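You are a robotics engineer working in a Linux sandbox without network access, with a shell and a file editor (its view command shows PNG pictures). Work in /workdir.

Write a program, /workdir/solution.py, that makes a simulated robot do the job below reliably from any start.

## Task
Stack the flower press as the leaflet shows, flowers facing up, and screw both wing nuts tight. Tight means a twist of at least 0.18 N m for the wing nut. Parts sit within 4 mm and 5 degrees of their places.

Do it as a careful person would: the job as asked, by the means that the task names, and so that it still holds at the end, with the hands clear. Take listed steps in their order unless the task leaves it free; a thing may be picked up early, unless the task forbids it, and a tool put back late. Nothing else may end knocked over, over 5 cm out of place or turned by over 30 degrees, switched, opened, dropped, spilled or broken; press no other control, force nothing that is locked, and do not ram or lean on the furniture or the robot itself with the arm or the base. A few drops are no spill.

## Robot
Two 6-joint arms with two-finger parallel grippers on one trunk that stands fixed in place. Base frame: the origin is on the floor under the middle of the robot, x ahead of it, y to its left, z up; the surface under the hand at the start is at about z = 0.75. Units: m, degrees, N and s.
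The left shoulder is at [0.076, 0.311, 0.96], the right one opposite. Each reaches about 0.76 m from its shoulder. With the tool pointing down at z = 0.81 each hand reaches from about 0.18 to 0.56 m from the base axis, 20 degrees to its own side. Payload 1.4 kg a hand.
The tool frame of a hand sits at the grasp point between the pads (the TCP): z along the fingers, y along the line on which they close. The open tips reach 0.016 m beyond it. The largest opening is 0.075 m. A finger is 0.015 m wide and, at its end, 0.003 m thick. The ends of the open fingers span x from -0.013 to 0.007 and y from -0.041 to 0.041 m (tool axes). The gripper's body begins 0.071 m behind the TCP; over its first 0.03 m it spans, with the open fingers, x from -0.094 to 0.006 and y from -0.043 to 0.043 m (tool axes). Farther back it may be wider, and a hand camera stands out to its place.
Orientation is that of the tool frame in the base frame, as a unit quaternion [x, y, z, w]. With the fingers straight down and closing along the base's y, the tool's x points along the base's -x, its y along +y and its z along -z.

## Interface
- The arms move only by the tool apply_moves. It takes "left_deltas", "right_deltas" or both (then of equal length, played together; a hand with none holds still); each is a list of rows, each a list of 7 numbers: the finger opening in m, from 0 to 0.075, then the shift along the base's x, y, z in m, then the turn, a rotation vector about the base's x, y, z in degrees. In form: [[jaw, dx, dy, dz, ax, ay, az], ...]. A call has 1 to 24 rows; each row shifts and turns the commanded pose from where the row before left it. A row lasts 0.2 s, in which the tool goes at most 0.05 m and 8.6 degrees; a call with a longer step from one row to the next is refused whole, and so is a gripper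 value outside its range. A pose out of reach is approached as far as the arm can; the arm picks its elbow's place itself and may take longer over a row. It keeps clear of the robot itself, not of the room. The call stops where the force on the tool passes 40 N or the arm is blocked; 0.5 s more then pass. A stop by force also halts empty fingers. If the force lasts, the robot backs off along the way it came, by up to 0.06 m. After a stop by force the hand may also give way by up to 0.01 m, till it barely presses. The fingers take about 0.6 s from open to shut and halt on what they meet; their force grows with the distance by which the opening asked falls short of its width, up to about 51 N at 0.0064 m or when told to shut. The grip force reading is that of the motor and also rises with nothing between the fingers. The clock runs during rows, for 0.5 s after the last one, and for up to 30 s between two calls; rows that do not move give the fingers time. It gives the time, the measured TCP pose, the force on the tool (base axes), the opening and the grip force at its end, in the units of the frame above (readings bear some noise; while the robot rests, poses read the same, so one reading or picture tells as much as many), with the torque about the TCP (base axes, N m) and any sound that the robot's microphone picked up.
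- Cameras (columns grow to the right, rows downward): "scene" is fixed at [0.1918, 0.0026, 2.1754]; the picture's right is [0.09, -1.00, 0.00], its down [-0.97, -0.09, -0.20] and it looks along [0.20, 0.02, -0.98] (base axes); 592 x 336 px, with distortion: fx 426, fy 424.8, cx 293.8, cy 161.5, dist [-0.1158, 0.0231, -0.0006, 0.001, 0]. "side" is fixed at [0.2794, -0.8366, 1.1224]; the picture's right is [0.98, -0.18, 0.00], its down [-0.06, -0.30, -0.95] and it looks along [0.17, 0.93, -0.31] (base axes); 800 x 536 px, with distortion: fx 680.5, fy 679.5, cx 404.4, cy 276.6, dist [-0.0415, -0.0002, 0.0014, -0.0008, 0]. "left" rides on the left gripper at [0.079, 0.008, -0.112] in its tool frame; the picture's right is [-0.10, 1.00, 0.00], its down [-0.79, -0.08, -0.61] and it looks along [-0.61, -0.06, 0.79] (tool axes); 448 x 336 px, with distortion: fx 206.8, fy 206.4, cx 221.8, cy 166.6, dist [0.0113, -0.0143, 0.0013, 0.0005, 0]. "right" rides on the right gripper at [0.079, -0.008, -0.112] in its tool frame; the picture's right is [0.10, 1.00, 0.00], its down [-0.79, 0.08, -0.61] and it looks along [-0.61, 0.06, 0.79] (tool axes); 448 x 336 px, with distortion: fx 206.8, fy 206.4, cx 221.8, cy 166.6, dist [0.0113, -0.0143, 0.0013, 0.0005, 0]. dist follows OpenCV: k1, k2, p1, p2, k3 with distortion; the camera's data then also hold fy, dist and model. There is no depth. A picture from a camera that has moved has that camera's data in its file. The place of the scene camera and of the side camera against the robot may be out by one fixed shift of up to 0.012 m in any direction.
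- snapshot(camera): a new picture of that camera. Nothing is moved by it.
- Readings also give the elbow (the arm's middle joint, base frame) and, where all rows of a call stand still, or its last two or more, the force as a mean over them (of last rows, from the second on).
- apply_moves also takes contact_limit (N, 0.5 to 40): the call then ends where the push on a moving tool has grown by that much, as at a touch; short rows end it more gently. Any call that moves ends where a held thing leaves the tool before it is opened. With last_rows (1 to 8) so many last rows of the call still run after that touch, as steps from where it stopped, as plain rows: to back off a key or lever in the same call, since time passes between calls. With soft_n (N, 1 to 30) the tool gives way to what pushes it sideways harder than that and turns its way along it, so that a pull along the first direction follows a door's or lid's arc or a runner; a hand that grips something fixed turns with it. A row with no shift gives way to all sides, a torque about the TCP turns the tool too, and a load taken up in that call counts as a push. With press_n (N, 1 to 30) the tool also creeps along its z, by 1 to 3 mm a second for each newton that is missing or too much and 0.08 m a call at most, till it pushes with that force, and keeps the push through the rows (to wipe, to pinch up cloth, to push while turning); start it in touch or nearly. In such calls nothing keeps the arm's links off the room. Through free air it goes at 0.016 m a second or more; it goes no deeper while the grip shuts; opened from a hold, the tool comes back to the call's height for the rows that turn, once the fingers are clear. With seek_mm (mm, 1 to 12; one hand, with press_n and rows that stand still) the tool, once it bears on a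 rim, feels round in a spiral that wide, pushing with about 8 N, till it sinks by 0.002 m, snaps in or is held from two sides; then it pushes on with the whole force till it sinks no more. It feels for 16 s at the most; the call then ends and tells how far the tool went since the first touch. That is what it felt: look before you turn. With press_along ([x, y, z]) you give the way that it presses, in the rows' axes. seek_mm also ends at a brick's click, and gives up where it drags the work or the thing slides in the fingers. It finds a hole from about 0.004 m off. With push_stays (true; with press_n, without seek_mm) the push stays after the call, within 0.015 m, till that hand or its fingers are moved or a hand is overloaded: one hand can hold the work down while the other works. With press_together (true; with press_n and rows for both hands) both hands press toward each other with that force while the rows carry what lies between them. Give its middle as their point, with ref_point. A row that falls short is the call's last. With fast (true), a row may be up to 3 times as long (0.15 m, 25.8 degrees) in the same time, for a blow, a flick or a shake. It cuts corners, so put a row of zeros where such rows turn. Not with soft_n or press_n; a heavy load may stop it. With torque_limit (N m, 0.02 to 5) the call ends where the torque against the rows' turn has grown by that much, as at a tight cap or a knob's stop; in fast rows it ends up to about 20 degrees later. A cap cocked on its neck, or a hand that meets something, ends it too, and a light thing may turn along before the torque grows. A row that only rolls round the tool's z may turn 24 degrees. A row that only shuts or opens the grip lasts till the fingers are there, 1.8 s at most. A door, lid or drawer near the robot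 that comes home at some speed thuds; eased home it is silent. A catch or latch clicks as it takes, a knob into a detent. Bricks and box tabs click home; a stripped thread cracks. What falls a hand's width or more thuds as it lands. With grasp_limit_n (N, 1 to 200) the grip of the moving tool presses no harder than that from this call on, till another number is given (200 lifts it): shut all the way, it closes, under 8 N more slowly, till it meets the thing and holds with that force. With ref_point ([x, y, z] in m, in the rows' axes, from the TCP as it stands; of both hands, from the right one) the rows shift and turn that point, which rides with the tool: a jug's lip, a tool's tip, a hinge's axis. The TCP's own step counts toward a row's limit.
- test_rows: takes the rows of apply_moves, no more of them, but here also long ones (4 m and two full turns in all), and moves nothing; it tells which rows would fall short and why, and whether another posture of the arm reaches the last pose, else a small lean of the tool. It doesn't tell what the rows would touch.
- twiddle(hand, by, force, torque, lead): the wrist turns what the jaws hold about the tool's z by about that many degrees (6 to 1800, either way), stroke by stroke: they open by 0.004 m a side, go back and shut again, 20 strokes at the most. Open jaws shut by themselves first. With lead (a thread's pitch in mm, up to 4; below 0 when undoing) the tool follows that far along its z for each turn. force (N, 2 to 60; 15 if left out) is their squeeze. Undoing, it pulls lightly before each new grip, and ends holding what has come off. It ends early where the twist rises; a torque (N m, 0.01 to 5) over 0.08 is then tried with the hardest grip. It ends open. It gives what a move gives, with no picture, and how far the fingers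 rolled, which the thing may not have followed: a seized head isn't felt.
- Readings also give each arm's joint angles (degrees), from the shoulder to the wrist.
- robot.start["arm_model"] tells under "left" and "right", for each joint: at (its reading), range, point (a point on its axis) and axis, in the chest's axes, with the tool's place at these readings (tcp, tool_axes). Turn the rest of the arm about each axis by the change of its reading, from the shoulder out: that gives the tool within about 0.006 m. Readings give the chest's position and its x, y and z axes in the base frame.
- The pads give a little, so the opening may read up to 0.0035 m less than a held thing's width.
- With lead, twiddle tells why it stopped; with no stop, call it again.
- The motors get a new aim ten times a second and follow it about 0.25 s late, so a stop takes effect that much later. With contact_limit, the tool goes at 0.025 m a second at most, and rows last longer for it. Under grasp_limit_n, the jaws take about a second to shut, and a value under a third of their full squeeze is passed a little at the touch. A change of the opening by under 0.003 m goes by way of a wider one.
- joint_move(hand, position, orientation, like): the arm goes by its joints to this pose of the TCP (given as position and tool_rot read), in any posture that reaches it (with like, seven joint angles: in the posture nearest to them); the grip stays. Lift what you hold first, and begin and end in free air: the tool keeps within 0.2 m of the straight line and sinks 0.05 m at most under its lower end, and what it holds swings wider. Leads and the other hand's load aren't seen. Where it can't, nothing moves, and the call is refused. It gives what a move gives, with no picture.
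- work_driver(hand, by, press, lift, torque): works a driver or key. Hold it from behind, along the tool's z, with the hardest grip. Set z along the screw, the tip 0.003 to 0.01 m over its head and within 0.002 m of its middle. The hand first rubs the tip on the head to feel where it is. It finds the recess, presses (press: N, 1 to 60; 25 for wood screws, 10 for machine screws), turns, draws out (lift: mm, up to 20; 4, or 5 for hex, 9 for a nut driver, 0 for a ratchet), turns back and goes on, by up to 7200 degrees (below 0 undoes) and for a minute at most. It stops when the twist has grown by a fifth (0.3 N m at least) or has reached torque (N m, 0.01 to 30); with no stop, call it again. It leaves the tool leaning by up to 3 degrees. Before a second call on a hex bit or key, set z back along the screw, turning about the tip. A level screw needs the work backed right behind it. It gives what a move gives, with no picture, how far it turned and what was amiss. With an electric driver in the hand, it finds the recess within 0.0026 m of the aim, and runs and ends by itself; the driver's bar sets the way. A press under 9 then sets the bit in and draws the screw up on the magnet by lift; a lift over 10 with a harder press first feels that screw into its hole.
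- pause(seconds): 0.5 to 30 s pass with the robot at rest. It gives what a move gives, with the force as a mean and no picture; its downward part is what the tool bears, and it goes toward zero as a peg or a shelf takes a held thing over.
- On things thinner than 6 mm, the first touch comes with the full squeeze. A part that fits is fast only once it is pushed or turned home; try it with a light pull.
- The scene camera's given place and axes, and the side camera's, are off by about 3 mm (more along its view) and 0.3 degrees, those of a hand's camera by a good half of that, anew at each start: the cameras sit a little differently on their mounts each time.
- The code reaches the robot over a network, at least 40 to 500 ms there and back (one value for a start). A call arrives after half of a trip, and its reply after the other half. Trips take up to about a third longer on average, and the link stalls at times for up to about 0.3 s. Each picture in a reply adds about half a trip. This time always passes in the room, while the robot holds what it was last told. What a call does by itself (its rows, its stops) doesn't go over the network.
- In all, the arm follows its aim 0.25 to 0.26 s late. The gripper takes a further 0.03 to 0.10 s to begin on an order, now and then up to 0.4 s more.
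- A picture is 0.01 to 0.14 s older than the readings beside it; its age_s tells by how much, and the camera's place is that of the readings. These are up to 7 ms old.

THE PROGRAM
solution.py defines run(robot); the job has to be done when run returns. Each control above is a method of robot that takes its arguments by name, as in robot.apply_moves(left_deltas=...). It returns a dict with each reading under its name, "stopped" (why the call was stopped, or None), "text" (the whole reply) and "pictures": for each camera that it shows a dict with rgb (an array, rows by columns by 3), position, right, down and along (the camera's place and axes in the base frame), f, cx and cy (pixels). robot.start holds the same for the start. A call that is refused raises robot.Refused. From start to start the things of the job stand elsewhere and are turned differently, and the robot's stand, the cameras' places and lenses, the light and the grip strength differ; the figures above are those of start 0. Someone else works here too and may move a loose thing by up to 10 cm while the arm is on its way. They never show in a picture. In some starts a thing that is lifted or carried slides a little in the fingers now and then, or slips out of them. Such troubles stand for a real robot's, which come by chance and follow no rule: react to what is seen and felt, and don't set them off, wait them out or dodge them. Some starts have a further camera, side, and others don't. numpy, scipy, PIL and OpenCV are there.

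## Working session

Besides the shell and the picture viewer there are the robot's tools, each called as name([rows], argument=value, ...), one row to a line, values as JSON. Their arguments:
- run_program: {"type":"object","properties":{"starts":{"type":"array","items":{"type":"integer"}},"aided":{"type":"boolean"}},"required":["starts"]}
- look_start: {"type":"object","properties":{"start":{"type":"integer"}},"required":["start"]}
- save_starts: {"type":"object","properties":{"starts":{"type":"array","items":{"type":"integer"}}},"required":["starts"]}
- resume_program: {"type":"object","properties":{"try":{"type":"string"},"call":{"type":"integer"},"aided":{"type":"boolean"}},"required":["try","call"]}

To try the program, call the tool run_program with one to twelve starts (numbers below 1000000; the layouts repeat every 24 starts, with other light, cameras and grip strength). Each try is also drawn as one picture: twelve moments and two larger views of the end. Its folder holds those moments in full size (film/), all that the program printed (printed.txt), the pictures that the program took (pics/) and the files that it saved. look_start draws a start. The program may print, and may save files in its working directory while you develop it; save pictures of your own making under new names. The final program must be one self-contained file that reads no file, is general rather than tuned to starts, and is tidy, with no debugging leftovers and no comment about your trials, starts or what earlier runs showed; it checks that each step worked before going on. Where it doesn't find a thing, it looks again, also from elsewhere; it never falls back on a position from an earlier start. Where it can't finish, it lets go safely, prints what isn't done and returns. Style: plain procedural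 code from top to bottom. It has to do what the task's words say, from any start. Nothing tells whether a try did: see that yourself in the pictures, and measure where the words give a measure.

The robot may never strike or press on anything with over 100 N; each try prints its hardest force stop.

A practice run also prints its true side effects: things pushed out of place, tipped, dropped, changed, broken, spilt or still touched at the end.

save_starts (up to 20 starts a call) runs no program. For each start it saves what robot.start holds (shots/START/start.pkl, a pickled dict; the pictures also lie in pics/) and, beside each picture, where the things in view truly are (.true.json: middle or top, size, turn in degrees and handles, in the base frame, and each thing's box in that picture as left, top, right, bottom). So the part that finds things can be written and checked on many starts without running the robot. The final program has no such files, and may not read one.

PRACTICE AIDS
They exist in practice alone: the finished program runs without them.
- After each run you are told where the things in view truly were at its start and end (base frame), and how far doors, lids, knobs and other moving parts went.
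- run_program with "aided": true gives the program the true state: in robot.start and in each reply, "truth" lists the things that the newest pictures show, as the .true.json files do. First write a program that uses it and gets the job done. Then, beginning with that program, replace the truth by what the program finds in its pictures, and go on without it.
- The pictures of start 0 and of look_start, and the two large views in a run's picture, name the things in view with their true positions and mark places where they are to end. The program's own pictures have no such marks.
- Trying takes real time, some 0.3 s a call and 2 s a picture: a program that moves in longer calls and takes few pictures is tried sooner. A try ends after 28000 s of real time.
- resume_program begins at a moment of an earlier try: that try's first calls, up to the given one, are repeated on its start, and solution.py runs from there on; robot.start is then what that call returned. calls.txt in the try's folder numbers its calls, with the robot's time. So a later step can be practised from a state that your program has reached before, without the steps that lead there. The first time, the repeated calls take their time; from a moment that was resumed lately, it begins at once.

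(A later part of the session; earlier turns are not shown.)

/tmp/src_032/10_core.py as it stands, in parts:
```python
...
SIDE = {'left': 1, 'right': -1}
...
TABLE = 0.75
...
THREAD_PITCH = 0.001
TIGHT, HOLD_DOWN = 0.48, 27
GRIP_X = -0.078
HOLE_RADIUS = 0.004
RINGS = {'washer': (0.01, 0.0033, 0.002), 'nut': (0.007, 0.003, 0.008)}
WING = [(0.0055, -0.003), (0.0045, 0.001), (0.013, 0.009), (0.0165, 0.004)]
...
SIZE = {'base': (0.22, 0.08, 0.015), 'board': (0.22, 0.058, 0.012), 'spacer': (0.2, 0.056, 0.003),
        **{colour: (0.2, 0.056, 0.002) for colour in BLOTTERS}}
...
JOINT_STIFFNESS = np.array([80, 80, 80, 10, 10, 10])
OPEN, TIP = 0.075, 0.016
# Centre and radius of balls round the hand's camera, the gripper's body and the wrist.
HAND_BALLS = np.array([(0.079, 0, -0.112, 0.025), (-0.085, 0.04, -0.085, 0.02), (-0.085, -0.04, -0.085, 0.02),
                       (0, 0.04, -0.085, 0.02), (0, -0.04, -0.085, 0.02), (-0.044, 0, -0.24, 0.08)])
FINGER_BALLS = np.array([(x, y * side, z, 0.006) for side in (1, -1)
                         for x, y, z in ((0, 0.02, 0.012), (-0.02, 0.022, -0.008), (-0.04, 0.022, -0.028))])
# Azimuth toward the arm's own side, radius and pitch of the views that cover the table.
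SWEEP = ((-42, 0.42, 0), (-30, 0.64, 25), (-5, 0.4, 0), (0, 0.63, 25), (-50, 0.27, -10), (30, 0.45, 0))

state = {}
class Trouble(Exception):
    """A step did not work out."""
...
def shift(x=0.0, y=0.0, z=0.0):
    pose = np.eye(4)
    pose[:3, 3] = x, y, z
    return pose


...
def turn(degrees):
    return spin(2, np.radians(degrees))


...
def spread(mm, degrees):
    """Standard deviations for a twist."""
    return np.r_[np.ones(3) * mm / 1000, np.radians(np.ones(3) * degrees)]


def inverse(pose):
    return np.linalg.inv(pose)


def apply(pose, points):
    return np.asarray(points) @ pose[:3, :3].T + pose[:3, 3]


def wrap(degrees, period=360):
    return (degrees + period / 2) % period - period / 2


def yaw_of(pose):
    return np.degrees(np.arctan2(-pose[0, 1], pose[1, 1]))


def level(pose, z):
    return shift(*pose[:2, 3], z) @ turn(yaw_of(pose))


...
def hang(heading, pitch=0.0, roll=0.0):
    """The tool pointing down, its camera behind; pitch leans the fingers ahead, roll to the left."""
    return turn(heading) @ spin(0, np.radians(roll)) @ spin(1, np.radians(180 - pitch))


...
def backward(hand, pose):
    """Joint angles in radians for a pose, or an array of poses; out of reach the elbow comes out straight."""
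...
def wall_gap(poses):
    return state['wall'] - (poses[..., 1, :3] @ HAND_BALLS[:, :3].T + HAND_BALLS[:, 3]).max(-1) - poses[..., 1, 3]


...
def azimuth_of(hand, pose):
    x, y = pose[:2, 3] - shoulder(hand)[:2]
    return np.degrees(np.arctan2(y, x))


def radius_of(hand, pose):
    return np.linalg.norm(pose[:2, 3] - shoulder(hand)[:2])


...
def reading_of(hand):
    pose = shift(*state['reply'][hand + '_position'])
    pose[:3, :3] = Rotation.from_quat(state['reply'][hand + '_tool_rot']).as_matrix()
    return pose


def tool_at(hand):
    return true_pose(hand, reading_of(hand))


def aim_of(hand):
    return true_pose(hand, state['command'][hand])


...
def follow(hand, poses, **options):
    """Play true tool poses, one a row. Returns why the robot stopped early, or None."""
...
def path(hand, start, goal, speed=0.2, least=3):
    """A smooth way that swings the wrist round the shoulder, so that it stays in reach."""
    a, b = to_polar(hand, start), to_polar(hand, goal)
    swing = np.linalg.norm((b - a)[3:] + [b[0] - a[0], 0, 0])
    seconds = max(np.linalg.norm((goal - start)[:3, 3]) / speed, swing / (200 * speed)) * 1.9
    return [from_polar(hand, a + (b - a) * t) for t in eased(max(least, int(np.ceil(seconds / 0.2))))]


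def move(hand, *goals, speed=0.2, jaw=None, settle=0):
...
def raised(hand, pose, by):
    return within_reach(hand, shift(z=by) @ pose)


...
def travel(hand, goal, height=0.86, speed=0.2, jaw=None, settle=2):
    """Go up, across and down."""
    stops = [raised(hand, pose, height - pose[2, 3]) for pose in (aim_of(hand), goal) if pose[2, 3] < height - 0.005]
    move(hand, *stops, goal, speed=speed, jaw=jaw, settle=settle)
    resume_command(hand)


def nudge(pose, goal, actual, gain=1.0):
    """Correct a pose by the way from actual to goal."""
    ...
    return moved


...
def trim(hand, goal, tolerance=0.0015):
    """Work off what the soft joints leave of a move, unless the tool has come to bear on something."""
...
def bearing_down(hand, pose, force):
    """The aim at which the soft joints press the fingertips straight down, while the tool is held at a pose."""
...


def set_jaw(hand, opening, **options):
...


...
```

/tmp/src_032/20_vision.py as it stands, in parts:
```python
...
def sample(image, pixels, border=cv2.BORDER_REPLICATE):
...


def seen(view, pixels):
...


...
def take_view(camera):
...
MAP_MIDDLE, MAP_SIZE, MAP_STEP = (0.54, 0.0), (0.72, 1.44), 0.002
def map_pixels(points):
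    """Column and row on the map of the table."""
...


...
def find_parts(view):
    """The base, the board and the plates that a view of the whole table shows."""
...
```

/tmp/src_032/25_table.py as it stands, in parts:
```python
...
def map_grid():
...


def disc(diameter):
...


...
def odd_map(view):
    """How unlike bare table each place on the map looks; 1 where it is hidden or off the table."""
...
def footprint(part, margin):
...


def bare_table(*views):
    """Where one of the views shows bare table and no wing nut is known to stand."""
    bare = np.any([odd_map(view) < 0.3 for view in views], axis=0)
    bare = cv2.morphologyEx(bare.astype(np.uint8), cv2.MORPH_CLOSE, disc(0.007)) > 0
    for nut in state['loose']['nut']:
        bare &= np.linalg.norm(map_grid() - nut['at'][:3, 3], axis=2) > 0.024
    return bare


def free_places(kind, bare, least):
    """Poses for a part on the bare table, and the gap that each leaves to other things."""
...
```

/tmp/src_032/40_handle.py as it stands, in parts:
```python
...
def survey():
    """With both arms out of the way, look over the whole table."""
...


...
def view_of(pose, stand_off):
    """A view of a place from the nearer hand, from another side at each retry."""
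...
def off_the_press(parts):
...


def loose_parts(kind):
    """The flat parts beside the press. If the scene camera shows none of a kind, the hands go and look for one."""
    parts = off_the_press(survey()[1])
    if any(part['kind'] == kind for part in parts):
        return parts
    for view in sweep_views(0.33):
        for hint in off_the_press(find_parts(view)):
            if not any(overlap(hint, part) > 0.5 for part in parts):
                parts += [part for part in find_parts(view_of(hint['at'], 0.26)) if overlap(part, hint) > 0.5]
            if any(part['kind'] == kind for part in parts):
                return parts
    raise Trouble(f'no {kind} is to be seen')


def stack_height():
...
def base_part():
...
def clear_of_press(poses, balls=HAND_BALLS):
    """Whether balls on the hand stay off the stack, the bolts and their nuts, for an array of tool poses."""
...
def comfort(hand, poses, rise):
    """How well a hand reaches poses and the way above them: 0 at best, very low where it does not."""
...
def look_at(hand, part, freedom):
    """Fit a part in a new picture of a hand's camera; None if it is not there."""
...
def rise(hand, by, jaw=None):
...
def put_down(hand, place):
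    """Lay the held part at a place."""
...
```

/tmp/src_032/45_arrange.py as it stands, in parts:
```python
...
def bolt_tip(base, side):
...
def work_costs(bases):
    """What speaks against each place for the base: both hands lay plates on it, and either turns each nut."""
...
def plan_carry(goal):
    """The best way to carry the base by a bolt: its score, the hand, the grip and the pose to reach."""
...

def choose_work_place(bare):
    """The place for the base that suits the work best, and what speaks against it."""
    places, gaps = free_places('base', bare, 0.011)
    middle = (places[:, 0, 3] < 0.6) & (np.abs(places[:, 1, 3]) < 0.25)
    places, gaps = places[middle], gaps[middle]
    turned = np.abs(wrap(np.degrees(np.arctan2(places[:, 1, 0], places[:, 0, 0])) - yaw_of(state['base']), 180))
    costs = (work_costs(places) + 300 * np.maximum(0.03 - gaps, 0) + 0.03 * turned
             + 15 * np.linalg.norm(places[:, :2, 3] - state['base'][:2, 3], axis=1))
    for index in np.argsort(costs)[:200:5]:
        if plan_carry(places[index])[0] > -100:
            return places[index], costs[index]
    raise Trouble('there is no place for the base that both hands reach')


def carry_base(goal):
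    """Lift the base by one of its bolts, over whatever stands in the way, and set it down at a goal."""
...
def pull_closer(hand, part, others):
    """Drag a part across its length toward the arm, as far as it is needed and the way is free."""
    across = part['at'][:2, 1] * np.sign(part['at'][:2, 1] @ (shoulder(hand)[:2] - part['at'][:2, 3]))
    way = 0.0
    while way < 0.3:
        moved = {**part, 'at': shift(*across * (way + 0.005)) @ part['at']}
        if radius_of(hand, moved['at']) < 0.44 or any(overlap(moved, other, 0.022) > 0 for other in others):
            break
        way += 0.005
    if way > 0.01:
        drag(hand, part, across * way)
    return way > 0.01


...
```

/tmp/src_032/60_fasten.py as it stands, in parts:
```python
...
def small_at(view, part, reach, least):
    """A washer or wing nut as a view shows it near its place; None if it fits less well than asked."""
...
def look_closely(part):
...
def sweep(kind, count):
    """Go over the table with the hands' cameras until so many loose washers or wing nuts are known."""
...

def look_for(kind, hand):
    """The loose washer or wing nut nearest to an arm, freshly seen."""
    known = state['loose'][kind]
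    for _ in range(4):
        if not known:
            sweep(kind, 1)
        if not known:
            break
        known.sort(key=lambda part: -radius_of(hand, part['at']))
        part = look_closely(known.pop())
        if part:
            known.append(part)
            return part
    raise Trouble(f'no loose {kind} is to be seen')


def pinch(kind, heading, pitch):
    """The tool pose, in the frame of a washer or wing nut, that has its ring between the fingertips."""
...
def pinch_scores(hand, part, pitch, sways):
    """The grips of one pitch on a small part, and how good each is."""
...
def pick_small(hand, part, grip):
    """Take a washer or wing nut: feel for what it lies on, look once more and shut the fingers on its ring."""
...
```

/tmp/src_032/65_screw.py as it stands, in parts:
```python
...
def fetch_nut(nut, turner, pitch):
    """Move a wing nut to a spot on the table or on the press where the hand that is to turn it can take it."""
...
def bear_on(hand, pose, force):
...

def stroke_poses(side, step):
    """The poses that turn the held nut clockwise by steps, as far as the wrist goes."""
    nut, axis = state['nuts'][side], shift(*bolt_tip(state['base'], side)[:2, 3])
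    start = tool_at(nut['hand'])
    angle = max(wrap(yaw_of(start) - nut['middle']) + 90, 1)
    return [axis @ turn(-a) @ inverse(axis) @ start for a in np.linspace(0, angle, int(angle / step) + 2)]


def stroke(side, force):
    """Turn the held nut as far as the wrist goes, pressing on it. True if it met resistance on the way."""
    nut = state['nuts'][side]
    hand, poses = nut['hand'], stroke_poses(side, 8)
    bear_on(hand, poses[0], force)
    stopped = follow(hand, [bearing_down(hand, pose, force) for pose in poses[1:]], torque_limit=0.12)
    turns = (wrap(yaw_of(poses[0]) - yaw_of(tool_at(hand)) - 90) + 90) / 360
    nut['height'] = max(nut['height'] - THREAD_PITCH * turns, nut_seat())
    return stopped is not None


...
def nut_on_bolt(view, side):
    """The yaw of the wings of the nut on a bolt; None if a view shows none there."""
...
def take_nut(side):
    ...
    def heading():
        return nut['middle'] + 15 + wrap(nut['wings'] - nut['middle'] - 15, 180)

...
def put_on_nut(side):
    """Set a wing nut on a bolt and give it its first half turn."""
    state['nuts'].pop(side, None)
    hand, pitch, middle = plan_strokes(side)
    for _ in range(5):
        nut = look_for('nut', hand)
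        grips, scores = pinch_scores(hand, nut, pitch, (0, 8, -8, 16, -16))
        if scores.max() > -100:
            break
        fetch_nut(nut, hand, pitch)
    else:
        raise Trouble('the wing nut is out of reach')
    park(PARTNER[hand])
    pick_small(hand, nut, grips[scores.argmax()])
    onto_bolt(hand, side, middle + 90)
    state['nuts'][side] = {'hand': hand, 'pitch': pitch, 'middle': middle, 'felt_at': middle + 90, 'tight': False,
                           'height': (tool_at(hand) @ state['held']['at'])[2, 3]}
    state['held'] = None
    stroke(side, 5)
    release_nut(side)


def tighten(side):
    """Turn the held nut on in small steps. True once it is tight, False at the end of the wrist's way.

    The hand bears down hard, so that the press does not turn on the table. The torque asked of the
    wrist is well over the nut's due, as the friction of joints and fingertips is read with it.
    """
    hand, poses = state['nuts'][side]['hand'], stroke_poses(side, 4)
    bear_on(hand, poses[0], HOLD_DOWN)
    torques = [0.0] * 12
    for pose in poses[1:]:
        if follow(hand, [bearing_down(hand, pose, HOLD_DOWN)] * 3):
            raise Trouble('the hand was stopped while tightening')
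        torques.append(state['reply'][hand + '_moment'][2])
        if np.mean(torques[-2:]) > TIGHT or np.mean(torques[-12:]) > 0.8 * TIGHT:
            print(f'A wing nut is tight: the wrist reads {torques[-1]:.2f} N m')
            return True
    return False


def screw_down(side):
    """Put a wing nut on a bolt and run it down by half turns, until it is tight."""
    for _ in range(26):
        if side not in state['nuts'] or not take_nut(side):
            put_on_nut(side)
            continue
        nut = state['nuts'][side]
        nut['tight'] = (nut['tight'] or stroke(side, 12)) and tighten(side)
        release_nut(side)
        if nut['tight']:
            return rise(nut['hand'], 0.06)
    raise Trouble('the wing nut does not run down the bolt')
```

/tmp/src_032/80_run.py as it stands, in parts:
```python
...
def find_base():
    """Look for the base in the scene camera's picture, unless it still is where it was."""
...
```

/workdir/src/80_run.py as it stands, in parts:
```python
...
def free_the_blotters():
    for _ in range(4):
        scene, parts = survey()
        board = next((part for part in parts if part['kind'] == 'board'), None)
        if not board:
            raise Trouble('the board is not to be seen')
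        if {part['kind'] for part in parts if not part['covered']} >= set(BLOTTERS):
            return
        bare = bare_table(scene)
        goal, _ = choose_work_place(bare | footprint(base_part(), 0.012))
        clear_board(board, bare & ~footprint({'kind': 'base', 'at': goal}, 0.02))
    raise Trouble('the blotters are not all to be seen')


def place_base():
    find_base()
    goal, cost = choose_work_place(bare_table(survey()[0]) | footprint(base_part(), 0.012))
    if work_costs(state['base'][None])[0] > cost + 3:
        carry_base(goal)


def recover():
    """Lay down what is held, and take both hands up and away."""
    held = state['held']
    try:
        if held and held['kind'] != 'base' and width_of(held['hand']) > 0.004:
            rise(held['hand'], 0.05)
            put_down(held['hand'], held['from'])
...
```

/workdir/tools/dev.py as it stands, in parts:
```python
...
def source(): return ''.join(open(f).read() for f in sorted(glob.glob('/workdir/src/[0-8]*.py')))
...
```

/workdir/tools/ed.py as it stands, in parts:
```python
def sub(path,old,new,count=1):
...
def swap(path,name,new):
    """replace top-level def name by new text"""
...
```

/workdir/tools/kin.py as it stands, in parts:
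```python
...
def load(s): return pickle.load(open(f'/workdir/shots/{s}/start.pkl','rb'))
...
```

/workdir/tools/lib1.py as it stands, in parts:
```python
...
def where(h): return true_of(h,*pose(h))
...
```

```bash
cd /workdir; cat > tools/trunk.py <<'E'
import sys; sys.path.insert(0,'/workdir/tools')
from dev import *
exec(source())
rows=[]
for run in sorted(glob.glob('runs/03[0-2]_start*')):
    try: C=pickle.load(open(run+'/log.pkl','rb'))['calls']
    except Exception: continue
    for c in C:
        h='left' if 'left_deltas' in c['k'] else 'right'; state['reply']=c['r']
        t=reading_of(h); a=c['cmd'][h]
        P=apply(t,HAND_BALLS[:,:3]); r=np.hypot(P[:,0],P[:,1])-HAND_BALLS[:,3]; Pa=apply(a,HAND_BALLS[:,:3]); ra=np.hypot(Pa[:,0],Pa[:,1])-HAND_BALLS[:,3]
        rows.append((run[5:],c['call'],h[0],r,P[:,2],ra,np.linalg.norm((a-t)[:3,3]),c['by'][2:5],P))
for k in (0,1,2,5):
    print('ball',k)
    seen_=set()
    for x in sorted(rows,key=lambda x:x[3][k]):
        key=(x[0],x[1]//60)
        if key in seen_: continue
        seen_.add(key); print('  ',x[0],x[1],x[2],'gap %.3f aim %.3f'%(x[3][k],x[5][k]),x[8][k].round(3),'lag %.3f'%x[6],x[7])
        if len(seen_)>5: break
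E
python3 tools/trunk.py
```

```text
ball 0
   032_start35 987 l gap 0.136 aim 0.138 [0.161 0.013 0.918] lag 0.025 ['rise', 'recover', 'recover']
   032_start35 942 l gap 0.138 aim 0.141 [0.163 0.014 0.918] lag 0.027 ['rise', 'recover', 'recover']
   032_start35 1047 l gap 0.139 aim 0.140 [0.164 0.014 0.918] lag 0.026 ['rise', 'recover', 'recover']
   032_start35 882 l gap 0.139 aim 0.141 [0.164 0.014 0.918] lag 0.026 ['rise', 'recover', 'recover']
   032_start35 830 l gap 0.139 aim 0.140 [0.164 0.014 0.918] lag 0.029 ['rise', 'recover', 'recover']
   032_start41 544 r gap 0.140 aim 0.139 [0.164 0.011 0.923] lag 0.003 ['travel', 'pick_small', 'pick_small']
ball 1
   032_start35 363 r gap 0.175 aim 0.175 [0.195 0.016 0.935] lag 0.001 ['travel', 'lay_on_bolts', 'stack_part']
   032_start35 156 r gap 0.176 aim 0.175 [0.195 0.016 0.933] lag 0.001 ['travel', 'lay_on_bolts', 'stack_part']
   032_start35 279 r gap 0.176 aim 0.174 [0.196 0.015 0.933] lag 0.002 ['travel', 'lay_on_bolts', 'stack_part']
   032_start35 454 r gap 0.176 aim 0.174 [0.196 0.016 0.94 ] lag 0.004 ['travel', 'lay_on_bolts', 'stack_part']
   032_start35 734 r gap 0.213 aim 0.210 [ 0.231 -0.031  0.908] lag 0.005 ['steer', 'close_on', 'grasp']
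   032_start35 620 r gap 0.213 aim 0.211 [ 0.231 -0.032  0.913] lag 0.002 ['touch_down', 'onto_bolt', 'put_on_nut']
ball 2
   032_start35 321 l gap 0.158 aim 0.157 [0.178 0.007 0.935] lag 0.001 ['travel', 'lay_on_bolts', 'stack_part']
   032_start35 116 l gap 0.159 aim 0.157 [0.179 0.004 0.934] lag 0.002 ['travel', 'lay_on_bolts', 'stack_part']
   032_start35 415 l gap 0.160 aim 0.158 [0.179 0.01  0.934] lag 0.003 ['travel', 'lay_on_bolts', 'stack_part']
   032_start35 198 l gap 0.160 aim 0.159 [0.18  0.008 0.936] lag 0.001 ['travel', 'lay_on_bolts', 'stack_part']
   030_start1 211 l gap 0.242 aim 0.240 [0.246 0.089 0.936] lag 0.002 ['travel', 'lay_on_bolts', 'stack_part']
   030_start1 441 l gap 0.242 aim 0.240 [0.247 0.087 0.937] lag 0.003 ['travel', 'lay_on_bolts', 'stack_part']
ball 5
   032_start35 987 l gap 0.060 aim 0.059 [0.139 0.013 1.095] lag 0.025 ['rise', 'recover', 'recover']
   032_start35 880 l gap 0.072 aim 0.074 [0.152 0.013 1.051] lag 0.018 ['steer', 'trim', 'touch_down']
   032_start35 826 l gap 0.073 aim 0.073 [0.152 0.013 1.05 ] lag 0.004 ['travel', 'put_down', 'fetch_nut']
   032_start35 939 l gap 0.073 aim 0.074 [0.152 0.012 1.05 ] lag 0.008 ['touch_down', 'put_down', 'fetch_nut']
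   032_start35 1047 l gap 0.074 aim 0.074 [0.154 0.013 1.095] lag 0.026 ['rise', 'recover', 'recover']
   032_start33 798 r gap 0.123 aim 0.128 [ 0.194 -0.062  1.026] lag 0.007 ['rise', 'let_go', 'put_down']
```

```bash
cd /workdir; cat tools/tq.py; python3 tools/tq.py 032_start31 032_start33 032_start39 032_start40 032_start41 2>&1 | cut -c1-330 | head -70
```

```text
import sys; sys.path.insert(0,'/workdir/tools')
from dev import *
exec(source())
for run in sys.argv[1:]:
    R=Rep(globals(),run); D=pickle.load(open(f'/workdir/runs/{run}/log.pkl','rb')); C=D['calls']
    ev=[]; cur=None
    for c in C:
        k='tighten' in c['by']
        h='left' if 'left_deltas' in c['k'] else 'right'
        if k and not cur: cur=[c['call'],h,[],[],[],[]]; ev.append(cur)
        if not k: cur=None; continue
        state['reply']=c['r']; state['errors']=c['errors']; state['shift']={k:arm_shift(k,state['errors'][k]) for k in SIDE}
        cur[2].append(c['r'][h+'_moment'][2]); cur[3].append(c['r'][h+'_width']); cur[4].append(tool_at(h)); cur[5].append(c['r'][h+'_gripper_force'])
    for c,h,M,W,T,G in ev[:6]:
        def tr(e):
            n=min((t for t in e['truth'] if kind_of(t)=='nut'),key=lambda t:np.linalg.norm(T[0][:2,3]-t['centre'][:2])); b=[t for t in e['truth'] if kind_of(t)=='base']
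            return n['yaw'],b and b[0]['yaw']
        E=[e for e in D['log'] if e['truth'] and e['tag']=='take_nut' and np.linalg.norm(T[0][:2,3]-np.array(e['pic']['position'][:2]))<.13]
        a=[e for e in E if e['call']<c][-1]; b=[e for e in E if e['call']>c]
        print(run[4:],c,h[0],'yaw %.0f>%.0f'%(yaw_of(T[0]),yaw_of(T[-1])),tr(a),b and tr(b[0]),'g%.0f'%G[0],'tip %.0f>%.0f'%tuple(1e3*apply(t,(0,0,TIP))[2] for t in(T[0],T[-1])),'w %.1f-%.1f'%(1e3*min(W),1e3*max(W)),' '.join('%d'%(100*m) for m in M))
start31 791 r yaw 100>-62 (-49.0, 96.0) (142.0, 93.0) g55 tip 793>790 w 12.2-12.8 -3 7 11 11 14 14 12 12 12 10 14 23 18 18 20 20 17 22 19 14 15 14 10 14 7 11 14 11 11 11 10 12 16 14 10 12 16 15 17 19 20 25
start31 854 r yaw -37>-60 (142.0, 93.0) (143.0, 95.0) g55 tip 793>792 w 12.0-12.9 -4 17 13 7 3 10 44 49
start31 876 r yaw -36>-59 (143.0, 95.0) (146.0, 98.0) g55 tip 795>793 w 11.8-12.6 0 28 15 6 3 7 31 51
start31 899 r yaw -36>-58 (146.0, 98.0) (149.0, 101.0) g55 tip 795>793 w 11.6-12.6 -3 21 18 6 6 18 53 75
start31 1097 l yaw 41>-29 (55.0, 101.0) (-9.0, 99.0) g55 tip 796>796 w 12.0-12.8 0 14 17 22 22 21 13 14 9 18 23 27 26 31 33 34 47 42 48 50
start31 1137 r yaw -30>-58 (149.0, 101.0) [] g55 tip 795>793 w 11.7-12.5 1 30 28 22 14 12 6 27 52 66
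start33 677 r yaw -63>-64 (105.0, -93.0) (-77.0, -93.0) g55 tip 794>794 w 12.7-12.7 3 12
start33 690 r yaw 112>-63 (-77.0, -93.0) (108.0, -93.0) g55 tip 794>792 w 11.9-12.6 2 14 14 17 20 26 26 27 30 38 40 42 25 23 22 26 24 12 8 12 12 8 15 10 12 11 11 13 12 14 11 20 10 18 17 16 18 16 14 17 15 18 14 23 19 19
start33 749 r yaw 107>70 (108.0, -93.0) (88.0, -95.0) g55 tip 794>794 w 12.3-12.6 1 16 2 10 11 15 17 23 20 26 65 76
start33 1002 l yaw 41>-36 (-121.0, -91.0) (165.0, -92.0) g55 tip 795>794 w 12.0-12.6 -2 8 13 10 21 17 19 12 8 6 19 22 26 25 30 36 39 42 47 49 46 52
start33 1047 r yaw 90>68 (92.0, -91.0) [] g55 tip 795>795 w 12.0-12.6 -2 24 19 10 7 15 53 72
start33 1076 l yaw -12>-43 (165.0, -92.0) [] g55 tip 793>792 w 11.8-12.7 0 25 20 21 15 8 11 22 45 53
start39 780 r yaw 112>41 (108.0, -99.0) (62.0, -97.0) g58 tip 798>796 w 12.0-12.9 6 24 20 27 30 34 34 37 39 36 30 28 22 9 8 10 33 36 51 52
start39 1028 l yaw 51>-20 (67.0, -99.0) (2.0, -98.0) g58 tip 793>792 w 12.0-12.7 -1 12 19 16 17 19 15 9 7 17 23 22 27 30 54 41 46 43 48 51
start39 1070 r yaw 66>32 (62.0, -97.0) [] g58 tip 798>797 w 11.6-12.7 2 27 28 24 22 14 14 12 31 47 50
start39 1105 l yaw 6>-25 (2.0, -98.0) [] g58 tip 793>792 w 11.8-12.7 1 25 28 26 22 13 10 21 44 54
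start40 904 l yaw 36>-34 (-118.0, 69.0) (168.0, 68.0) g54 tip 795>794 w 12.0-12.7 -7 10 12 7 6 8 22 19 22 23 23 27 35 36 34 37 44 45 49 56
start40 1167 l yaw 78>1 (-98.0, 69.0) (-161.0, 69.0) g54 tip 793>793 w 12.2-13.0 -2 15 17 16 18 12 9 2 4 15 25 22 28 32 31 31 36 40 40 45 48 53
start40 1205 l yaw -6>-37 (172.0, 72.0) [] g54 tip 796>794 w 12.2-12.6 4 8 20 10 8 2 15 41 50 48
start40 1232 l yaw 18>-8 (-161.0, 69.0) [] g54 tip 796>795 w 11.9-12.7 -2 16 17 12 7 3 17 43 59
start41 727 r yaw 124>-52 (114.0, 71.0) (-33.0, 70.0) g52 tip 796>792 w 12.1-12.8 6 20 20 23 26 27 30 38 34 30 28 21 20 16 12 4 7 16 31 21 22 6 10 13 9 16 10 6 12 12 8 13 17 16 21 16 18 15 17 16 16 17 19 23 21 18
start41 795 r yaw -24>-53 (-33.0, 70.0) (-32.0, 75.0) g52 tip 795>792 w 12.3-12.9 2 16 19 15 15 6 3 5 15
start41 818 r yaw -24>-52 (-32.0, 75.0) (64.0, 82.0) g52 tip 796>792 w 12.1-13.0 4 21 21 10 8 5 4 19 23
start41 844 r yaw 64>-53 (64.0, 82.0) (6.0, 86.0) g52 tip 797>792 w 12.1-12.7 0 10 13 9 6 4 0 3 18 23 15 18 18 18 25 20 13 14 11 8 11 12 15 11 13 16 13 14 12 19 19
start41 895 r yaw 3>-53 (6.0, 86.0) (-2.0, 87.0) g52 tip 796>792 w 11.9-12.0 2 20 34 36 28 23 12 11 12 14 14 16 14 17 21 21
start41 926 r yaw -5>-53 (-2.0, 87.0) (19.0, 89.0) g52 tip 797>792 w 12.0-12.5 2 32 35 39 35 28 26 28 28 35 34 16 14 10
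```

```bash
cd /workdir; python3 tools/calls.py 032_start41 812 846 | cut -c1-175; grep -n STOP runs/032_start41/say.txt | tail -12 | cut -c1-140
```

```text
812 r steer/trim/close_on/grasp/take_nut 4 tool [364.5 -77.  833.8] tipz 817.8 aim-tool [-1.9 -2.2  5.7] yaw -24.0 [-0.4 -0.4] w 0.0304 F [-1.5, -2.1, -0.3] 
813 r steer/close_on/grasp/take_nut/screw_down 4 tool [366.  -75.8 822.1] tipz 806.1 aim-tool [-3.1 -3.7  1.1] yaw -24.2 [0.3 0.7] w 0.0304 F [-0.4, -0.3, 0.6] 
814 r steer/trim/close_on/grasp/take_nut 4 tool [364.9 -76.5 816.4] tipz 800.4 aim-tool [-3.  -4.2  2.3] yaw -24.1 [0.1 0.3] w 0.0304 F [0.3, 0.1, 1.0] 
815 r set_jaw/close_on/grasp/take_nut/screw_do 1 tool [363.8 -77.6 815.2] tipz 799.2 aim-tool [-1.9 -3.1  3.6] yaw -24.1 [-0.1 -0.2] w 0.0127 F [-0.6, -0.3, 1.2] 
816 r bear_on/stroke/screw_down/run/run/<modul 9 tool [363.7 -78.1 813.2] tipz 797.2 aim-tool [ -7.9 -12.4 -24.4] yaw -24.0 [-0.1 -0.7] w 0.0127 F [-2.0, -1.3, 13.2] 
817 r stroke/screw_down/run/run/<module>/_run_ 4 tool [363.1 -79.  816.2] tipz 800.2 aim-tool [-12.7 -15.3 -27.8] yaw -24.2 [-0.2 -0.6] w 0.0128 F [-1.1, -1.0, 0.1] stopped in
818 r bear_on/tighten/screw_down/run/run/<modu 9 tool [362.9 -80.2 811.7] tipz 795.7 aim-tool [-18.8 -28.4 -52.6] yaw -24.1 [ 0.1 -1.1] w 0.0128 F [-0.4, -0.7, 24.8] 
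819 r tighten/screw_down/run/run/<module>/_run 3 tool [362.2 -80.8 810.6] tipz 794.6 aim-tool [-19.4 -29.  -51.4] yaw -26.2 [ 0.2 -1.7] w 0.0130 F [0.2, -0.3, 24.0] 
820 r tighten/screw_down/run/run/<module>/_run 3 tool [362.  -81.6 810.1] tipz 794.1 aim-tool [-20.6 -29.5 -50.8] yaw -29.8 [ 0.4 -1.9] w 0.0130 F [0.1, 0.5, 24.8] 
821 r tighten/screw_down/run/run/<module>/_run 3 tool [362.4 -81.1 810. ] tipz 794.0 aim-tool [-22.5 -31.2 -50.6] yaw -34.1 [ 0.5 -1.7] w 0.0127 F [-0.5, -0.1, 24.8] 
822 r tighten/screw_down/run/run/<module>/_run 3 tool [362.7 -80.8 809.7] tipz 793.7 aim-tool [-24.4 -32.7 -50.2] yaw -38.2 [ 0.9 -1.7] w 0.0127 F [-0.8, -1.1, 24.7] 
823 r tighten/screw_down/run/run/<module>/_run 3 tool [362.7 -80.9 809.5] tipz 793.5 aim-tool [-26.1 -33.8 -49.9] yaw -42.1 [ 0.9 -1.5] w 0.0124 F [0.0, 1.1, 24.5] 
824 r tighten/screw_down/run/run/<module>/_run 3 tool [363.2 -80.8 809.4] tipz 793.4 aim-tool [-28.3 -35.  -49.7] yaw -46.3 [ 1.  -1.6] w 0.0121 F [-0.2, -0.5, 24.8] 
825 r tighten/screw_down/run/run/<module>/_run 3 tool [362.8 -81.  808.7] tipz 792.7 aim-tool [-29.7 -36.  -48.8] yaw -49.3 [ 1.1 -1.7] w 0.0121 F [0.9, 0.7, 25.3] 
826 r tighten/screw_down/run/run/<module>/_run 3 tool [362.9 -81.8 807.9] tipz 791.9 aim-tool [-31.7 -36.2 -47.9] yaw -52.4 [ 1.6 -1.7] w 0.0122 F [0.4, -0.3, 23.5] 
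827 r bear_on/release_nut/screw_down/run/run/< 9 tool [365.2 -78.7 812. ] tipz 796.0 aim-tool [-2.3 -3.2 -4.1] yaw -52.9 [ 1.4 -1.1] w 0.0121 F [-1.6, -1.5, 2.9] 
828 r set_jaw/release_nut/screw_down/run/run/< 1 tool [365.  -79.1 811.5] tipz 795.5 aim-tool [-2.1 -2.8 -3.6] yaw -52.8 [ 1.5 -1. ] w 0.0502 F [-0.6, -0.6, 1.0] 
829 r take_nut/screw_down/run/run/<module>/_ru 24 tool [366.5 -78.6 833.2] tipz 817.2 aim-tool [-0.1  0.1  4.3] yaw 97.3 [-0.4  0.4] w 0.0502 F [2.9, 3.0, -0.5] 
830 r take_nut/screw_down/run/run/<module>/_ru 8 tool [368.3 -78.4 833.5] tipz 817.5 aim-tool [-2.  -0.1  4. ] yaw 126.3 [0.1 0.3] w 0.0502 F [3.5, 2.3, -0.6] 
832 r take_nut/screw_down/run/run/<module> 15 tool [365.8 -79.5 836.1] tipz 820.1 aim-tool [-2.  -1.7  1.4] yaw 65.8 [ 0.5 -0.1] w 0.0340 F [-1.2, 0.9, 0.6] 
833 r touch_down/take_nut/screw_down/run/run 4 tool [365.4 -79.3 835. ] tipz 819.0 aim-tool [-1.6 -1.9 -0.5] yaw 65.8 [ 0.5 -0.1] w 0.0340 F [-0.7, -0.5, 0.2] 
834 r steer/trim/touch_down/take_nut/screw_dow 4 tool [364.  -81.1 832. ] tipz 816.0 aim-tool [-1.4 -1.6 -1.1] yaw 65.8 [0.2 0.1] w 0.0340 F [-0.6, 0.2, 0.7] 
835 r touch_down/take_nut/screw_down/run/run 4 tool [364.2 -80.9 819. ] tipz 803.0 aim-tool [-1.6 -1.8 -2.1] yaw 65.8 [0.3 0. ] w 0.0340 F [-0.7, 0.2, 1.1] 
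836 r touch_down/take_nut/screw_down/run/run 4 tool [364.7 -80.  812.4] tipz 796.4 aim-tool [-2.1 -2.7 -1.6] yaw 65.8 [ 0.4 -0. ] w 0.0340 F [-0.2, 0.6, 0.8] 
837 r touch_down/take_nut/screw_down/run/run 4 tool [364.3 -80.9 810.9] tipz 794.9 aim-tool [-1.6 -1.8 -6.1] yaw 65.7 [0.3 0. ] w 0.0344 F [0.3, 0.2, 4.3] 
838 r close_on/grasp/take_nut/screw_down/run 4 tool [363.5 -80.8 834.5] tipz 818.5 aim-tool [ 0.3 -0.3  6. ] yaw 65.8 [-0.2  0.3] w 0.0303 F [0.2, -0.7, -1.0] 
839 r steer/close_on/grasp/take_nut/screw_down 4 tool [365.8 -79.8 824.8] tipz 808.8 aim-tool [-1.6 -1.7 -1.3] yaw 65.9 [ 0.5 -0.4] w 0.0303 F [0.7, -0.1, 0.4] 
840 r steer/trim/close_on/grasp/take_nut 4 tool [362.3 -80.9 816.6] tipz 800.6 aim-tool [ 0.4 -1.7  0.2] yaw 65.9 [ 0.1 -0.2] w 0.0303 F [-3.5, -4.8, 0.2] 
841 r set_jaw/close_on/grasp/take_nut/screw_do 1 tool [364.  -81.6 816.7] tipz 800.7 aim-tool [-1.3 -1.   0.1] yaw 65.8 [ 0.  -0.4] w 0.0127 F [1.0, 0.1, 3.5] 
842 r bear_on/stroke/screw_down/run/run/<modul 9 tool [364.1 -81.2 815.1] tipz 799.1 aim-tool [ -9.5  -2.5 -24.4] yaw 65.8 [ 0.2 -0.1] w 0.0127 F [-0.8, 0.0, 4.2] 
843 r stroke/screw_down/run/run/<module>/_run_ 15 tool [366.6 -82.3 816.9] tipz 800.9 aim-tool [-16.6 -14.3 -26.7] yaw 63.8 [-0.1 -0.4] w 0.0127 F [2.5, 0.9, 0.6] stopped in r
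844 r bear_on/tighten/screw_down/run/run/<modu 9 tool [365.2 -81.9 813. ] tipz 797.0 aim-tool [-21.   -6.4 -54. ] yaw 63.6 [-0.1 -0. ] w 0.0127 F [-0.4, 0.7, 30.6] 
845 r tighten/screw_down/run/run/<module>/_run 3 tool [365.4 -82.2 812.9] tipz 796.9 aim-tool [-20.1  -6.5 -54. ] yaw 61.3 [-0.  -0.2] w 0.0127 F [1.0, -0.3, 29.7] 
846 r tighten/screw_down/run/run/<module>/_run 3 tool [365.9 -82.7 812.9] tipz 796.9 aim-tool [-19.4  -6.5 -53.9] yaw 57.4 [-0.1 -0.3] w 0.0127 F [0.2, -0.3, 21.0] 
193:[1264 2662s] STOP stopped in row 2 (right hand): the torque grew by the amount asked; the commanded pose is now the measured one
195:[1291 2718s] STOP stopped in row 2 (right hand): the torque grew by the amount asked; the commanded pose is now the measured one
197:[1321 2780s] STOP stopped in row 2 (right hand): the torque grew by the amount asked; the commanded pose is now the measured one
199:[1355 2849s] STOP stopped in row 3 (right hand): the torque grew by the amount asked; the commanded pose is now the measured one
201:[1385 2910s] STOP stopped in row 2 (right hand): the torque grew by the amount asked; the commanded pose is now the measured one
203:[1413 2966s] STOP stopped in row 2 (right hand): the torque grew by the amount asked; the commanded pose is now the measured one
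205:[1435 3016s] STOP stopped in row 2 (right hand): the torque grew by the amount asked; the commanded pose is now the measured one
207:[1460 3071s] STOP stopped in row 2 (right hand): the torque grew by the amount asked; the commanded pose is now the measured one
208:[1469 3085s] STOP stopped in row 3 (right hand): the force on the tool passed its limit at 40 N (the readings are from after the stop); 
210:[1494 3135s] STOP stopped in row 2 (right hand): the torque grew by the amount asked; the commanded pose is now the measured one
212:[1521 3193s] STOP stopped in row 2 (right hand): the torque grew by the amount asked; the commanded pose is now the measured one
214:[1546 3248s] STOP stopped in row 3 (right hand): the torque grew by the amount asked; the commanded pose is now the measured one
```

```bash
cd /workdir; cat > /tmp/e1.py <<'E'
import sys; sys.path.insert(0,'/workdir/tools')
from ed import *
C,H,A,S,T,F,R='src/10_core.py','src/40_handle.py','src/45_arrange.py','src/65_screw.py','src/25_table.py','src/60_fasten.py','src/80_run.py'
sub(C,"TIGHT, HOLD_DOWN = 0.48, 27","TIGHT, HOLD_DOWN = 0.46, 25")
sub(C,"(-50, 0.27, -10), (30, 0.45, 0))","(-50, 0.27, -10), (30, 0.45, 0),\n         (10, 0.26, -10))")
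swap(C,'ease','''
def trunk_gap(poses):
    balls = poses[..., :2, :3] @ HAND_BALLS[:, :3].T + poses[..., :2, 3:]
    return (np.linalg.norm(balls, axis=-2) - HAND_BALLS[:, 3]).min(-1) - TRUNK_RADIUS


def ease(hand, poses):
    """The degrees that the joints, and the millimetres that the hand, have to spare; below 0 a pose is out of reach."""
    joints = np.degrees(backward(hand, inverse(state['shift'][hand]) @ poses))
    margin = np.minimum(joints - [-100, -50, 34, -80, -78, -110], [100, 110, 160, 80, 78, 110] - joints).min(-1)
    return np.minimum(margin, 1000 * np.minimum(wall_gap(poses), trunk_gap(poses)))
''')
sub(C,"OPEN, TIP = 0.075, 0.016","OPEN, TIP = 0.075, 0.016\nTRUNK_RADIUS = 0.12")
sub(H,"for hint in off_the_press(find_parts(view)):","for hint in off_the_press(find_parts(view) + find_parts(take_view('scene'))):")
swap(H,'drag','''
def reaching_out(point, direction, lean):
    """The two tool poses with the fingertips at a point that lean out in a direction, one finger under the other."""
    return np.array([shift(*point) @ hang(direction + 90 * side, 0, -lean * side) @ shift(z=-TIP) for side in (1, -1)])


def slide(hand, start, way, depth):
    """Lower the fingertips onto a pose, aim a depth below it, and slide them along a way."""
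    trim(hand, raised(hand, start, 0.012), 0.003)
    pressed = shift(z=-0.003 - depth) @ nudge(aim_of(hand), start, tool_at(hand))
    move(hand, pressed, speed=0.05, settle=1)
    pressed[2, 3] = min(pressed[2, 3], start[2, 3] - depth)
    follow(hand, [shift(*way * t) @ pressed for t in np.linspace(0, 1, int(np.linalg.norm(way) / 0.006) + 2)])
    for _ in range(2):
        left = (start[:2, 3] + way - tool_at(hand)[:2, 3]) @ way / (way @ way)
        move(hand, shift(*way * max(left, 0)) @ aim_of(hand), speed=0.04, settle=1)


def drag(hand, part, way):
    """Pull a flat part along with the tips of the shut fingers, leaning as far as the reach needs."""
    poses = np.concatenate([reaching_out(part['at'][:3, 3], azimuth_of(hand, part['at']) + sway, lean)
                            for lean in (25, 35) for sway in (10, -10)])
    poses = np.stack([poses, shift(*way) @ poses], 1)
    scores = (comfort(hand, poses, 0.02) - 1000 * ~clear_of_press(poses)).min(1) - 0.05 * np.arange(len(poses))
    if scores.max() < -100:
        raise Trouble(f"the {part['kind']} is out of reach")
    travel(hand, raised(hand, poses[scores.argmax(), 0], 0.03), jaw=0.0)
    slide(hand, poses[scores.argmax(), 0], way, 0.01)
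    move(hand, shift(z=0.05) @ tool_at(hand), speed=0.1)


def pull_by_edge(hand, part, way):
    """Pinch the near edge of a far part on its rest, with one finger under it, and pull it along."""
    back = way / np.linalg.norm(way)

    def pinches(inside):
        point = np.r_[part['at'][:2, 3] + back * (SIZE[part['kind']][1] / 2 - inside), TABLE + 0.011]
        return reaching_out(point, np.degrees(np.arctan2(-back[1], -back[0])), 57)

    side = (ease(hand, pinches(0.014)) - 1000 * ~clear_of_press(shift(*way) @ pinches(0.014))).argmax()
    travel(hand, raised(hand, pinches(-0.018)[side], 0.05), jaw=0.021)
    part = look_at(hand, part, spread([5, 5, 4], [2, 2, 2]))
    if not part:
        raise Trouble('the far part is not where it was seen')
    slide(hand, pinches(-0.018)[side], -0.032 * back, 0.004)
    set_jaw(hand, 0.0, grasp_limit_n=15)
    follow(hand, path(hand, aim_of(hand), shift(*way, 0.005) @ aim_of(hand), 0.08))
    set_jaw(hand, 0.021, grasp_limit_n=200)
    clear = shift(*0.035 * back) @ aim_of(hand)
    move(hand, clear, shift(z=0.06) @ clear, speed=0.08)
''')
sub(A,"""    if way > 0.01:
        drag(hand, part, across * way)
""","""    if way > 0.09 and radius_of(hand, part['at']) > 0.635:
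        pull_by_edge(hand, part, across * (way - 0.06))
    elif way > 0.01:
        drag(hand, part, across * way)
""")
swap(T,'bare_table','''
def round_nuts():
    """The places on the map where wing nuts are known to stand."""
    return np.any([np.linalg.norm(map_grid() - nut['at'][:3, 3], axis=2) < 0.024 for nut in state['loose']['nut']], axis=0)


def bare_table(view):
    """Where a view shows bare table and no wing nut is known to stand."""
    bare = cv2.morphologyEx((odd_map(view) < 0.3).astype(np.uint8), cv2.MORPH_CLOSE, disc(0.007)) > 0
    return bare & ~round_nuts()
''')
swap(A,'choose_work_place','''
def gap_to(bases, nut):
    """How far the middle of a wing nut is from the footprint of the base, for an array of its poses."""
    local = (inverse(bases) @ nut['at'])[..., :2, 3]
    return np.linalg.norm(np.maximum(np.abs(local) - np.array(SIZE['base'][:2]) / 2, 0), axis=-1)


def choose_work_place(bare):
    """The place for the base that suits the work best, and what speaks against it. Wing nuts may have to make way."""
    places, gaps = free_places('base', bare | round_nuts() | footprint(base_part(), 0.012), 0.011)
    middle = (places[:, 0, 3] < 0.6) & (np.abs(places[:, 1, 3]) < 0.25)
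    places, gaps = places[middle], gaps[middle]
    turned = np.abs(wrap(np.degrees(np.arctan2(places[:, 1, 0], places[:, 0, 0])) - yaw_of(state['base']), 180))
    costs = (work_costs(places) + 300 * np.maximum(0.03 - gaps, 0) + 0.03 * turned
             + 15 * np.linalg.norm(places[:, :2, 3] - state['base'][:2, 3], axis=1))
    for nut in state['loose']['nut']:
        costs += np.where(gap_to(places, nut) < NUT_ROOM, 15, 300 * np.maximum(0.054 - gap_to(places, nut), 0))
    for index in np.argsort(costs)[:200:5]:
        if plan_carry(places[index])[0] > -100:
            return places[index], costs[index]
    raise Trouble('there is no place for the base that both hands reach')
''')
sub(C,"HOLE_RADIUS = 0.004","HOLE_RADIUS = 0.004\nNUT_ROOM = 0.035")
sub(R,"choose_work_place(bare | footprint(base_part(), 0.012))","choose_work_place(bare)")
swap(R,'place_base','''
def place_base():
    """Carry the base to where both hands can work on it, after moving the wing nuts that stand there."""
    find_base()
    goal, cost = choose_work_place(bare_table(survey()[0]))
    if work_costs(state['base'][None])[0] < cost + 3:
        return
    for known in [nut for nut in state['loose']['nut'] if gap_to(goal, nut) < NUT_ROOM]:
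        nut = look_again_at(known)
        if not nut or not move_nut(nut, SIDE, 0, goal):
            raise Trouble('a wing nut could not be moved out of the way')
    carry_base(goal)
''')
swap(F,'look_for','''
def look_again_at(part):
    """A known washer or wing nut, freshly seen; it is forgotten if it is no longer there."""
    fresh = look_closely(part)
    state['loose'][part['kind']] = [other for other in (*state['loose'][part['kind']], fresh) if other and other is not part]
    return fresh


def look_for(kind, hand):
    """The loose washer or wing nut nearest to an arm, freshly seen."""
    for _ in range(4):
        if not state['loose'][kind]:
            sweep(kind, 1)
        if not state['loose'][kind]:
            break
        part = look_again_at(min(state['loose'][kind], key=lambda part: radius_of(hand, part['at'])))
        if part:
            return part
    raise Trouble(f'no loose {kind} is to be seen')
''')
swap(S,'fetch_nut','''
def move_nut(nut, takers, pitch, base):
    """Move a wing nut to a spot by the base's place, or on the full press, where one of the takers can take it.

    False if no hand can do that.
    """
    press = {'kind': 'base', 'at': base}
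    room = cv2.distanceTransform(bare_table(survey()[0]).astype(np.uint8), cv2.DIST_L2, 3) * MAP_STEP
    free = (room > 0.035) & footprint(press, 0.2) & ~footprint(press, 0.06) & ~footprint(base_part(), 0.05)
    on_top = [apply(base, (x, 0, stack_height())) for x in (0, -0.025, 0.025) if 'board' in state['stack']]
    spots = np.array([shift(*spot) @ shift(z=RINGS['nut'][2]) for spot in (*on_top, *map_grid()[::10, ::10][free[::10, ::10]])])

    def access(hand, lean):
        poses = spots[:, None] @ np.array([pinch('nut', heading, lean) for heading in range(0, 360, 15)])
        return poses, comfort(hand, poses, 0.03) - 1000 * ~(clear_of_press(poses) & clear_of_press(poses, FINGER_BALLS))

    again = np.max([access(hand, pitch)[1] for hand in takers], axis=0)
    again = ndimage.minimum_filter1d(np.maximum(again, np.roll(again, 12, axis=1)), 3, mode='wrap')
    again -= 20 * np.linalg.norm(spots[:, None, :2, 3] - base[:2, 3], axis=-1)
    options = []
    for hand, lean in itertools.product(SIDE, (0, 10, 20, 30, 36, 42, 46)):
        grips, first = pinch_scores(hand, nut, lean, range(-60, 61, 10))
        places, second = access(hand, lean)
        best = np.unravel_index((second + again).argmax(), second.shape)
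        options.append((first.max() + (second + again)[best] - 0.3 * lean, hand, grips[first.argmax()], places[best], best[0]))
    score, hand, grip, place, spot = max(options, key=lambda option: option[0])
    if score < -100 or radius_of(hand, nut['at']) > 0.66:
        return False
    pick_small(hand, nut, grip)
    nut['at'] = level(place @ state['held']['at'], spots[spot, 2, 3])
    put_down(hand, nut['at'])
    state['loose']['nut'].append(nut)
    return True


def push_nut(nut):
    """Bring a wing nut that is too far off to be taken nearer, by pushing it sideways with the flat of the fingers."""
    bare = bare_table(survey()[0]) | round_nuts()
    room = cv2.distanceTransform(bare.astype(np.uint8), cv2.DIST_L2, 3) * MAP_STEP
    options = []
    for hand, sway, lean, length, side in itertools.product(SIDE, range(-50, 51, 10), (52, 57, 61), (0.04, 0.08), (0, 1)):
        direction = azimuth_of(hand, nut['at']) + sway
        beyond = np.r_[nut['at'][:2, 3], TABLE + 0.005] + 0.009 * turn(direction)[:3, 0]
        touch = reaching_out(beyond, direction, lean)[side]
        ahead = touch[:2, 0]
        poses = np.array([shift(*ahead * way) @ touch for way in (-0.03, 0, length)])
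        end = shift(*ahead * length) @ nut['at']
        lane = nut['at'][:3, 3] + np.linspace(-0.02, length, 8)[:, None] * np.r_[ahead, 0]
        if ease(hand, poses).min() > -5 and clear_of_press(poses).all() and sample(room, map_pixels(lane[None])).min() > 0.02:
            cost = (1000 * min(radius_of(arm, end) for arm in SIDE) + 0.8 * abs(wrap(direction - yaw_of(nut['at']), 180))
                    + 3 * max(8 - ease(hand, poses).min(), 0) + 0.3 * lean)
            options.append((cost, hand, poses[0], ahead, length))
    if not options:
        raise Trouble('the wing nut is out of reach')
    _, hand, start, ahead, length = min(options, key=lambda option: option[0])
    travel(hand, raised(hand, start, 0.04), jaw=0.005)
    slide(hand, start, ahead * (length + 0.02), 0.004)
    move(hand, shift(*-0.015 * ahead) @ tool_at(hand), shift(*-0.03 * ahead, 0.05) @ tool_at(hand), speed=0.08)
    nut['at'] = shift(*ahead * length) @ nut['at']
    seen_now = small_at(view_of(nut['at'], 0.19), nut, 0.05, 0.75)
    nut.update(seen_now or {})
''')
sub(S,"        fetch_nut(nut, hand, pitch)\n","        if not move_nut(nut, [hand], pitch, state['base']):\n            push_nut(nut)\n")
sub(S,"    for _ in range(5):\n        nut = look_for","    for _ in range(7):\n        nut = look_for")
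# tightening
swap(S,'stroke_poses','''
def stroke_poses(side, step, end):
    """The poses that turn the held nut clockwise by steps, until the hand is so far past its middle heading."""
    nut, axis = state['nuts'][side], shift(*bolt_tip(state['base'], side)[:2, 3])
    start = tool_at(nut['hand'])
    angle = max(wrap(yaw_of(start) - nut['middle']) + end, 1)
    return [axis @ turn(-a) @ inverse(axis) @ start for a in np.linspace(0, angle, int(angle / step) + 2)]
''')
sub(S,"stroke_poses(side, 8)","stroke_poses(side, 8, 90)")
sub(S,"return nut['middle'] + 15 + wrap(nut['wings'] - nut['middle'] - 15, 180)","return nut['middle'] + 20 + wrap(nut['wings'] - nut['middle'] - 20, 180)")
swap(S,'tighten','''
def tighten(side):
    """Turn the held nut on in small steps. True once it is tight, False at the end of the wrist's way.

    The hand bears down hard, so that the press does not turn on the table. The torque asked of the
    wrist is well over the nut's due, as the friction of joints and fingertips is read with it.
    """
    nut = state['nuts'][side]
    hand, poses = nut['hand'], stroke_poses(side, 4, 112)
    bear_on(hand, poses[0], HOLD_DOWN)
    torques = [0.0] * 12
    for pose in poses[1:]:
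        if follow(hand, [bearing_down(hand, pose, HOLD_DOWN)] * 3):
            break
        torques.append(state['reply'][hand + '_moment'][2])
        if np.mean(torques[-2:]) > nut['due'] or np.mean(torques[-12:]) > 0.8 * nut['due']:
            print(f'A wing nut is tight: the wrist reads {torques[-1]:.2f} N m')
            return True
    nut['due'] = max(nut['due'] - 0.03, 0.75 * TIGHT)
    return False
''')
sub(S,"'felt_at': middle + 90, 'tight': False,\n                           'height'","'felt_at': middle + 90, 'tight': False,\n                           'due': TIGHT, 'height'")
sub(S,"""        if nut['tight']:
            return rise(nut['hand'], 0.06)
""","""        if nut['tight'] and stays_put(side):
            return rise(nut['hand'], 0.04)
""")
sub(S,"def screw_down(side):",'''def stays_put(side):
    """Whether the wings of a nut that was let go still stand where the fingers, which lead them, left them."""
    nut = state['nuts'][side]
    rise(nut['hand'], 0.025)
    wings = nut_on_bolt(take_view(nut['hand']), side)
    return wings is not None and abs(wrap(wings - nut['wings'] - 10, 180)) < 32


def screw_down(side):''')
E
python3 /tmp/e1.py; grep -n "bare_table(" src/*.py | cut -c1-140; grep -n "def map_pixels" -A4 src/*.py
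```

```text
src/25_table.py:67:def bare_table(view):
src/65_screw.py:29:    room = cv2.distanceTransform(bare_table(survey()[0]).astype(np.uint8), cv2.DIST_L2, 3) * MAP_STEP
src/65_screw.py:59:    bare = bare_table(survey()[0]) | round_nuts()
src/80_run.py:34:        bare = bare_table(scene)
src/80_run.py:43:    goal, cost = choose_work_place(bare_table(survey()[0]))
src/20_vision.py:219:def map_pixels(points):
src/20_vision.py-220-    """Column and row on the map of the table."""
src/20_vision.py-221-    return ((np.asarray(points)[..., :2] - MAP_MIDDLE + np.array(MAP_SIZE) / 2) / MAP_STEP)[..., ::-1]
src/20_vision.py-222-
src/20_vision.py-223-
```

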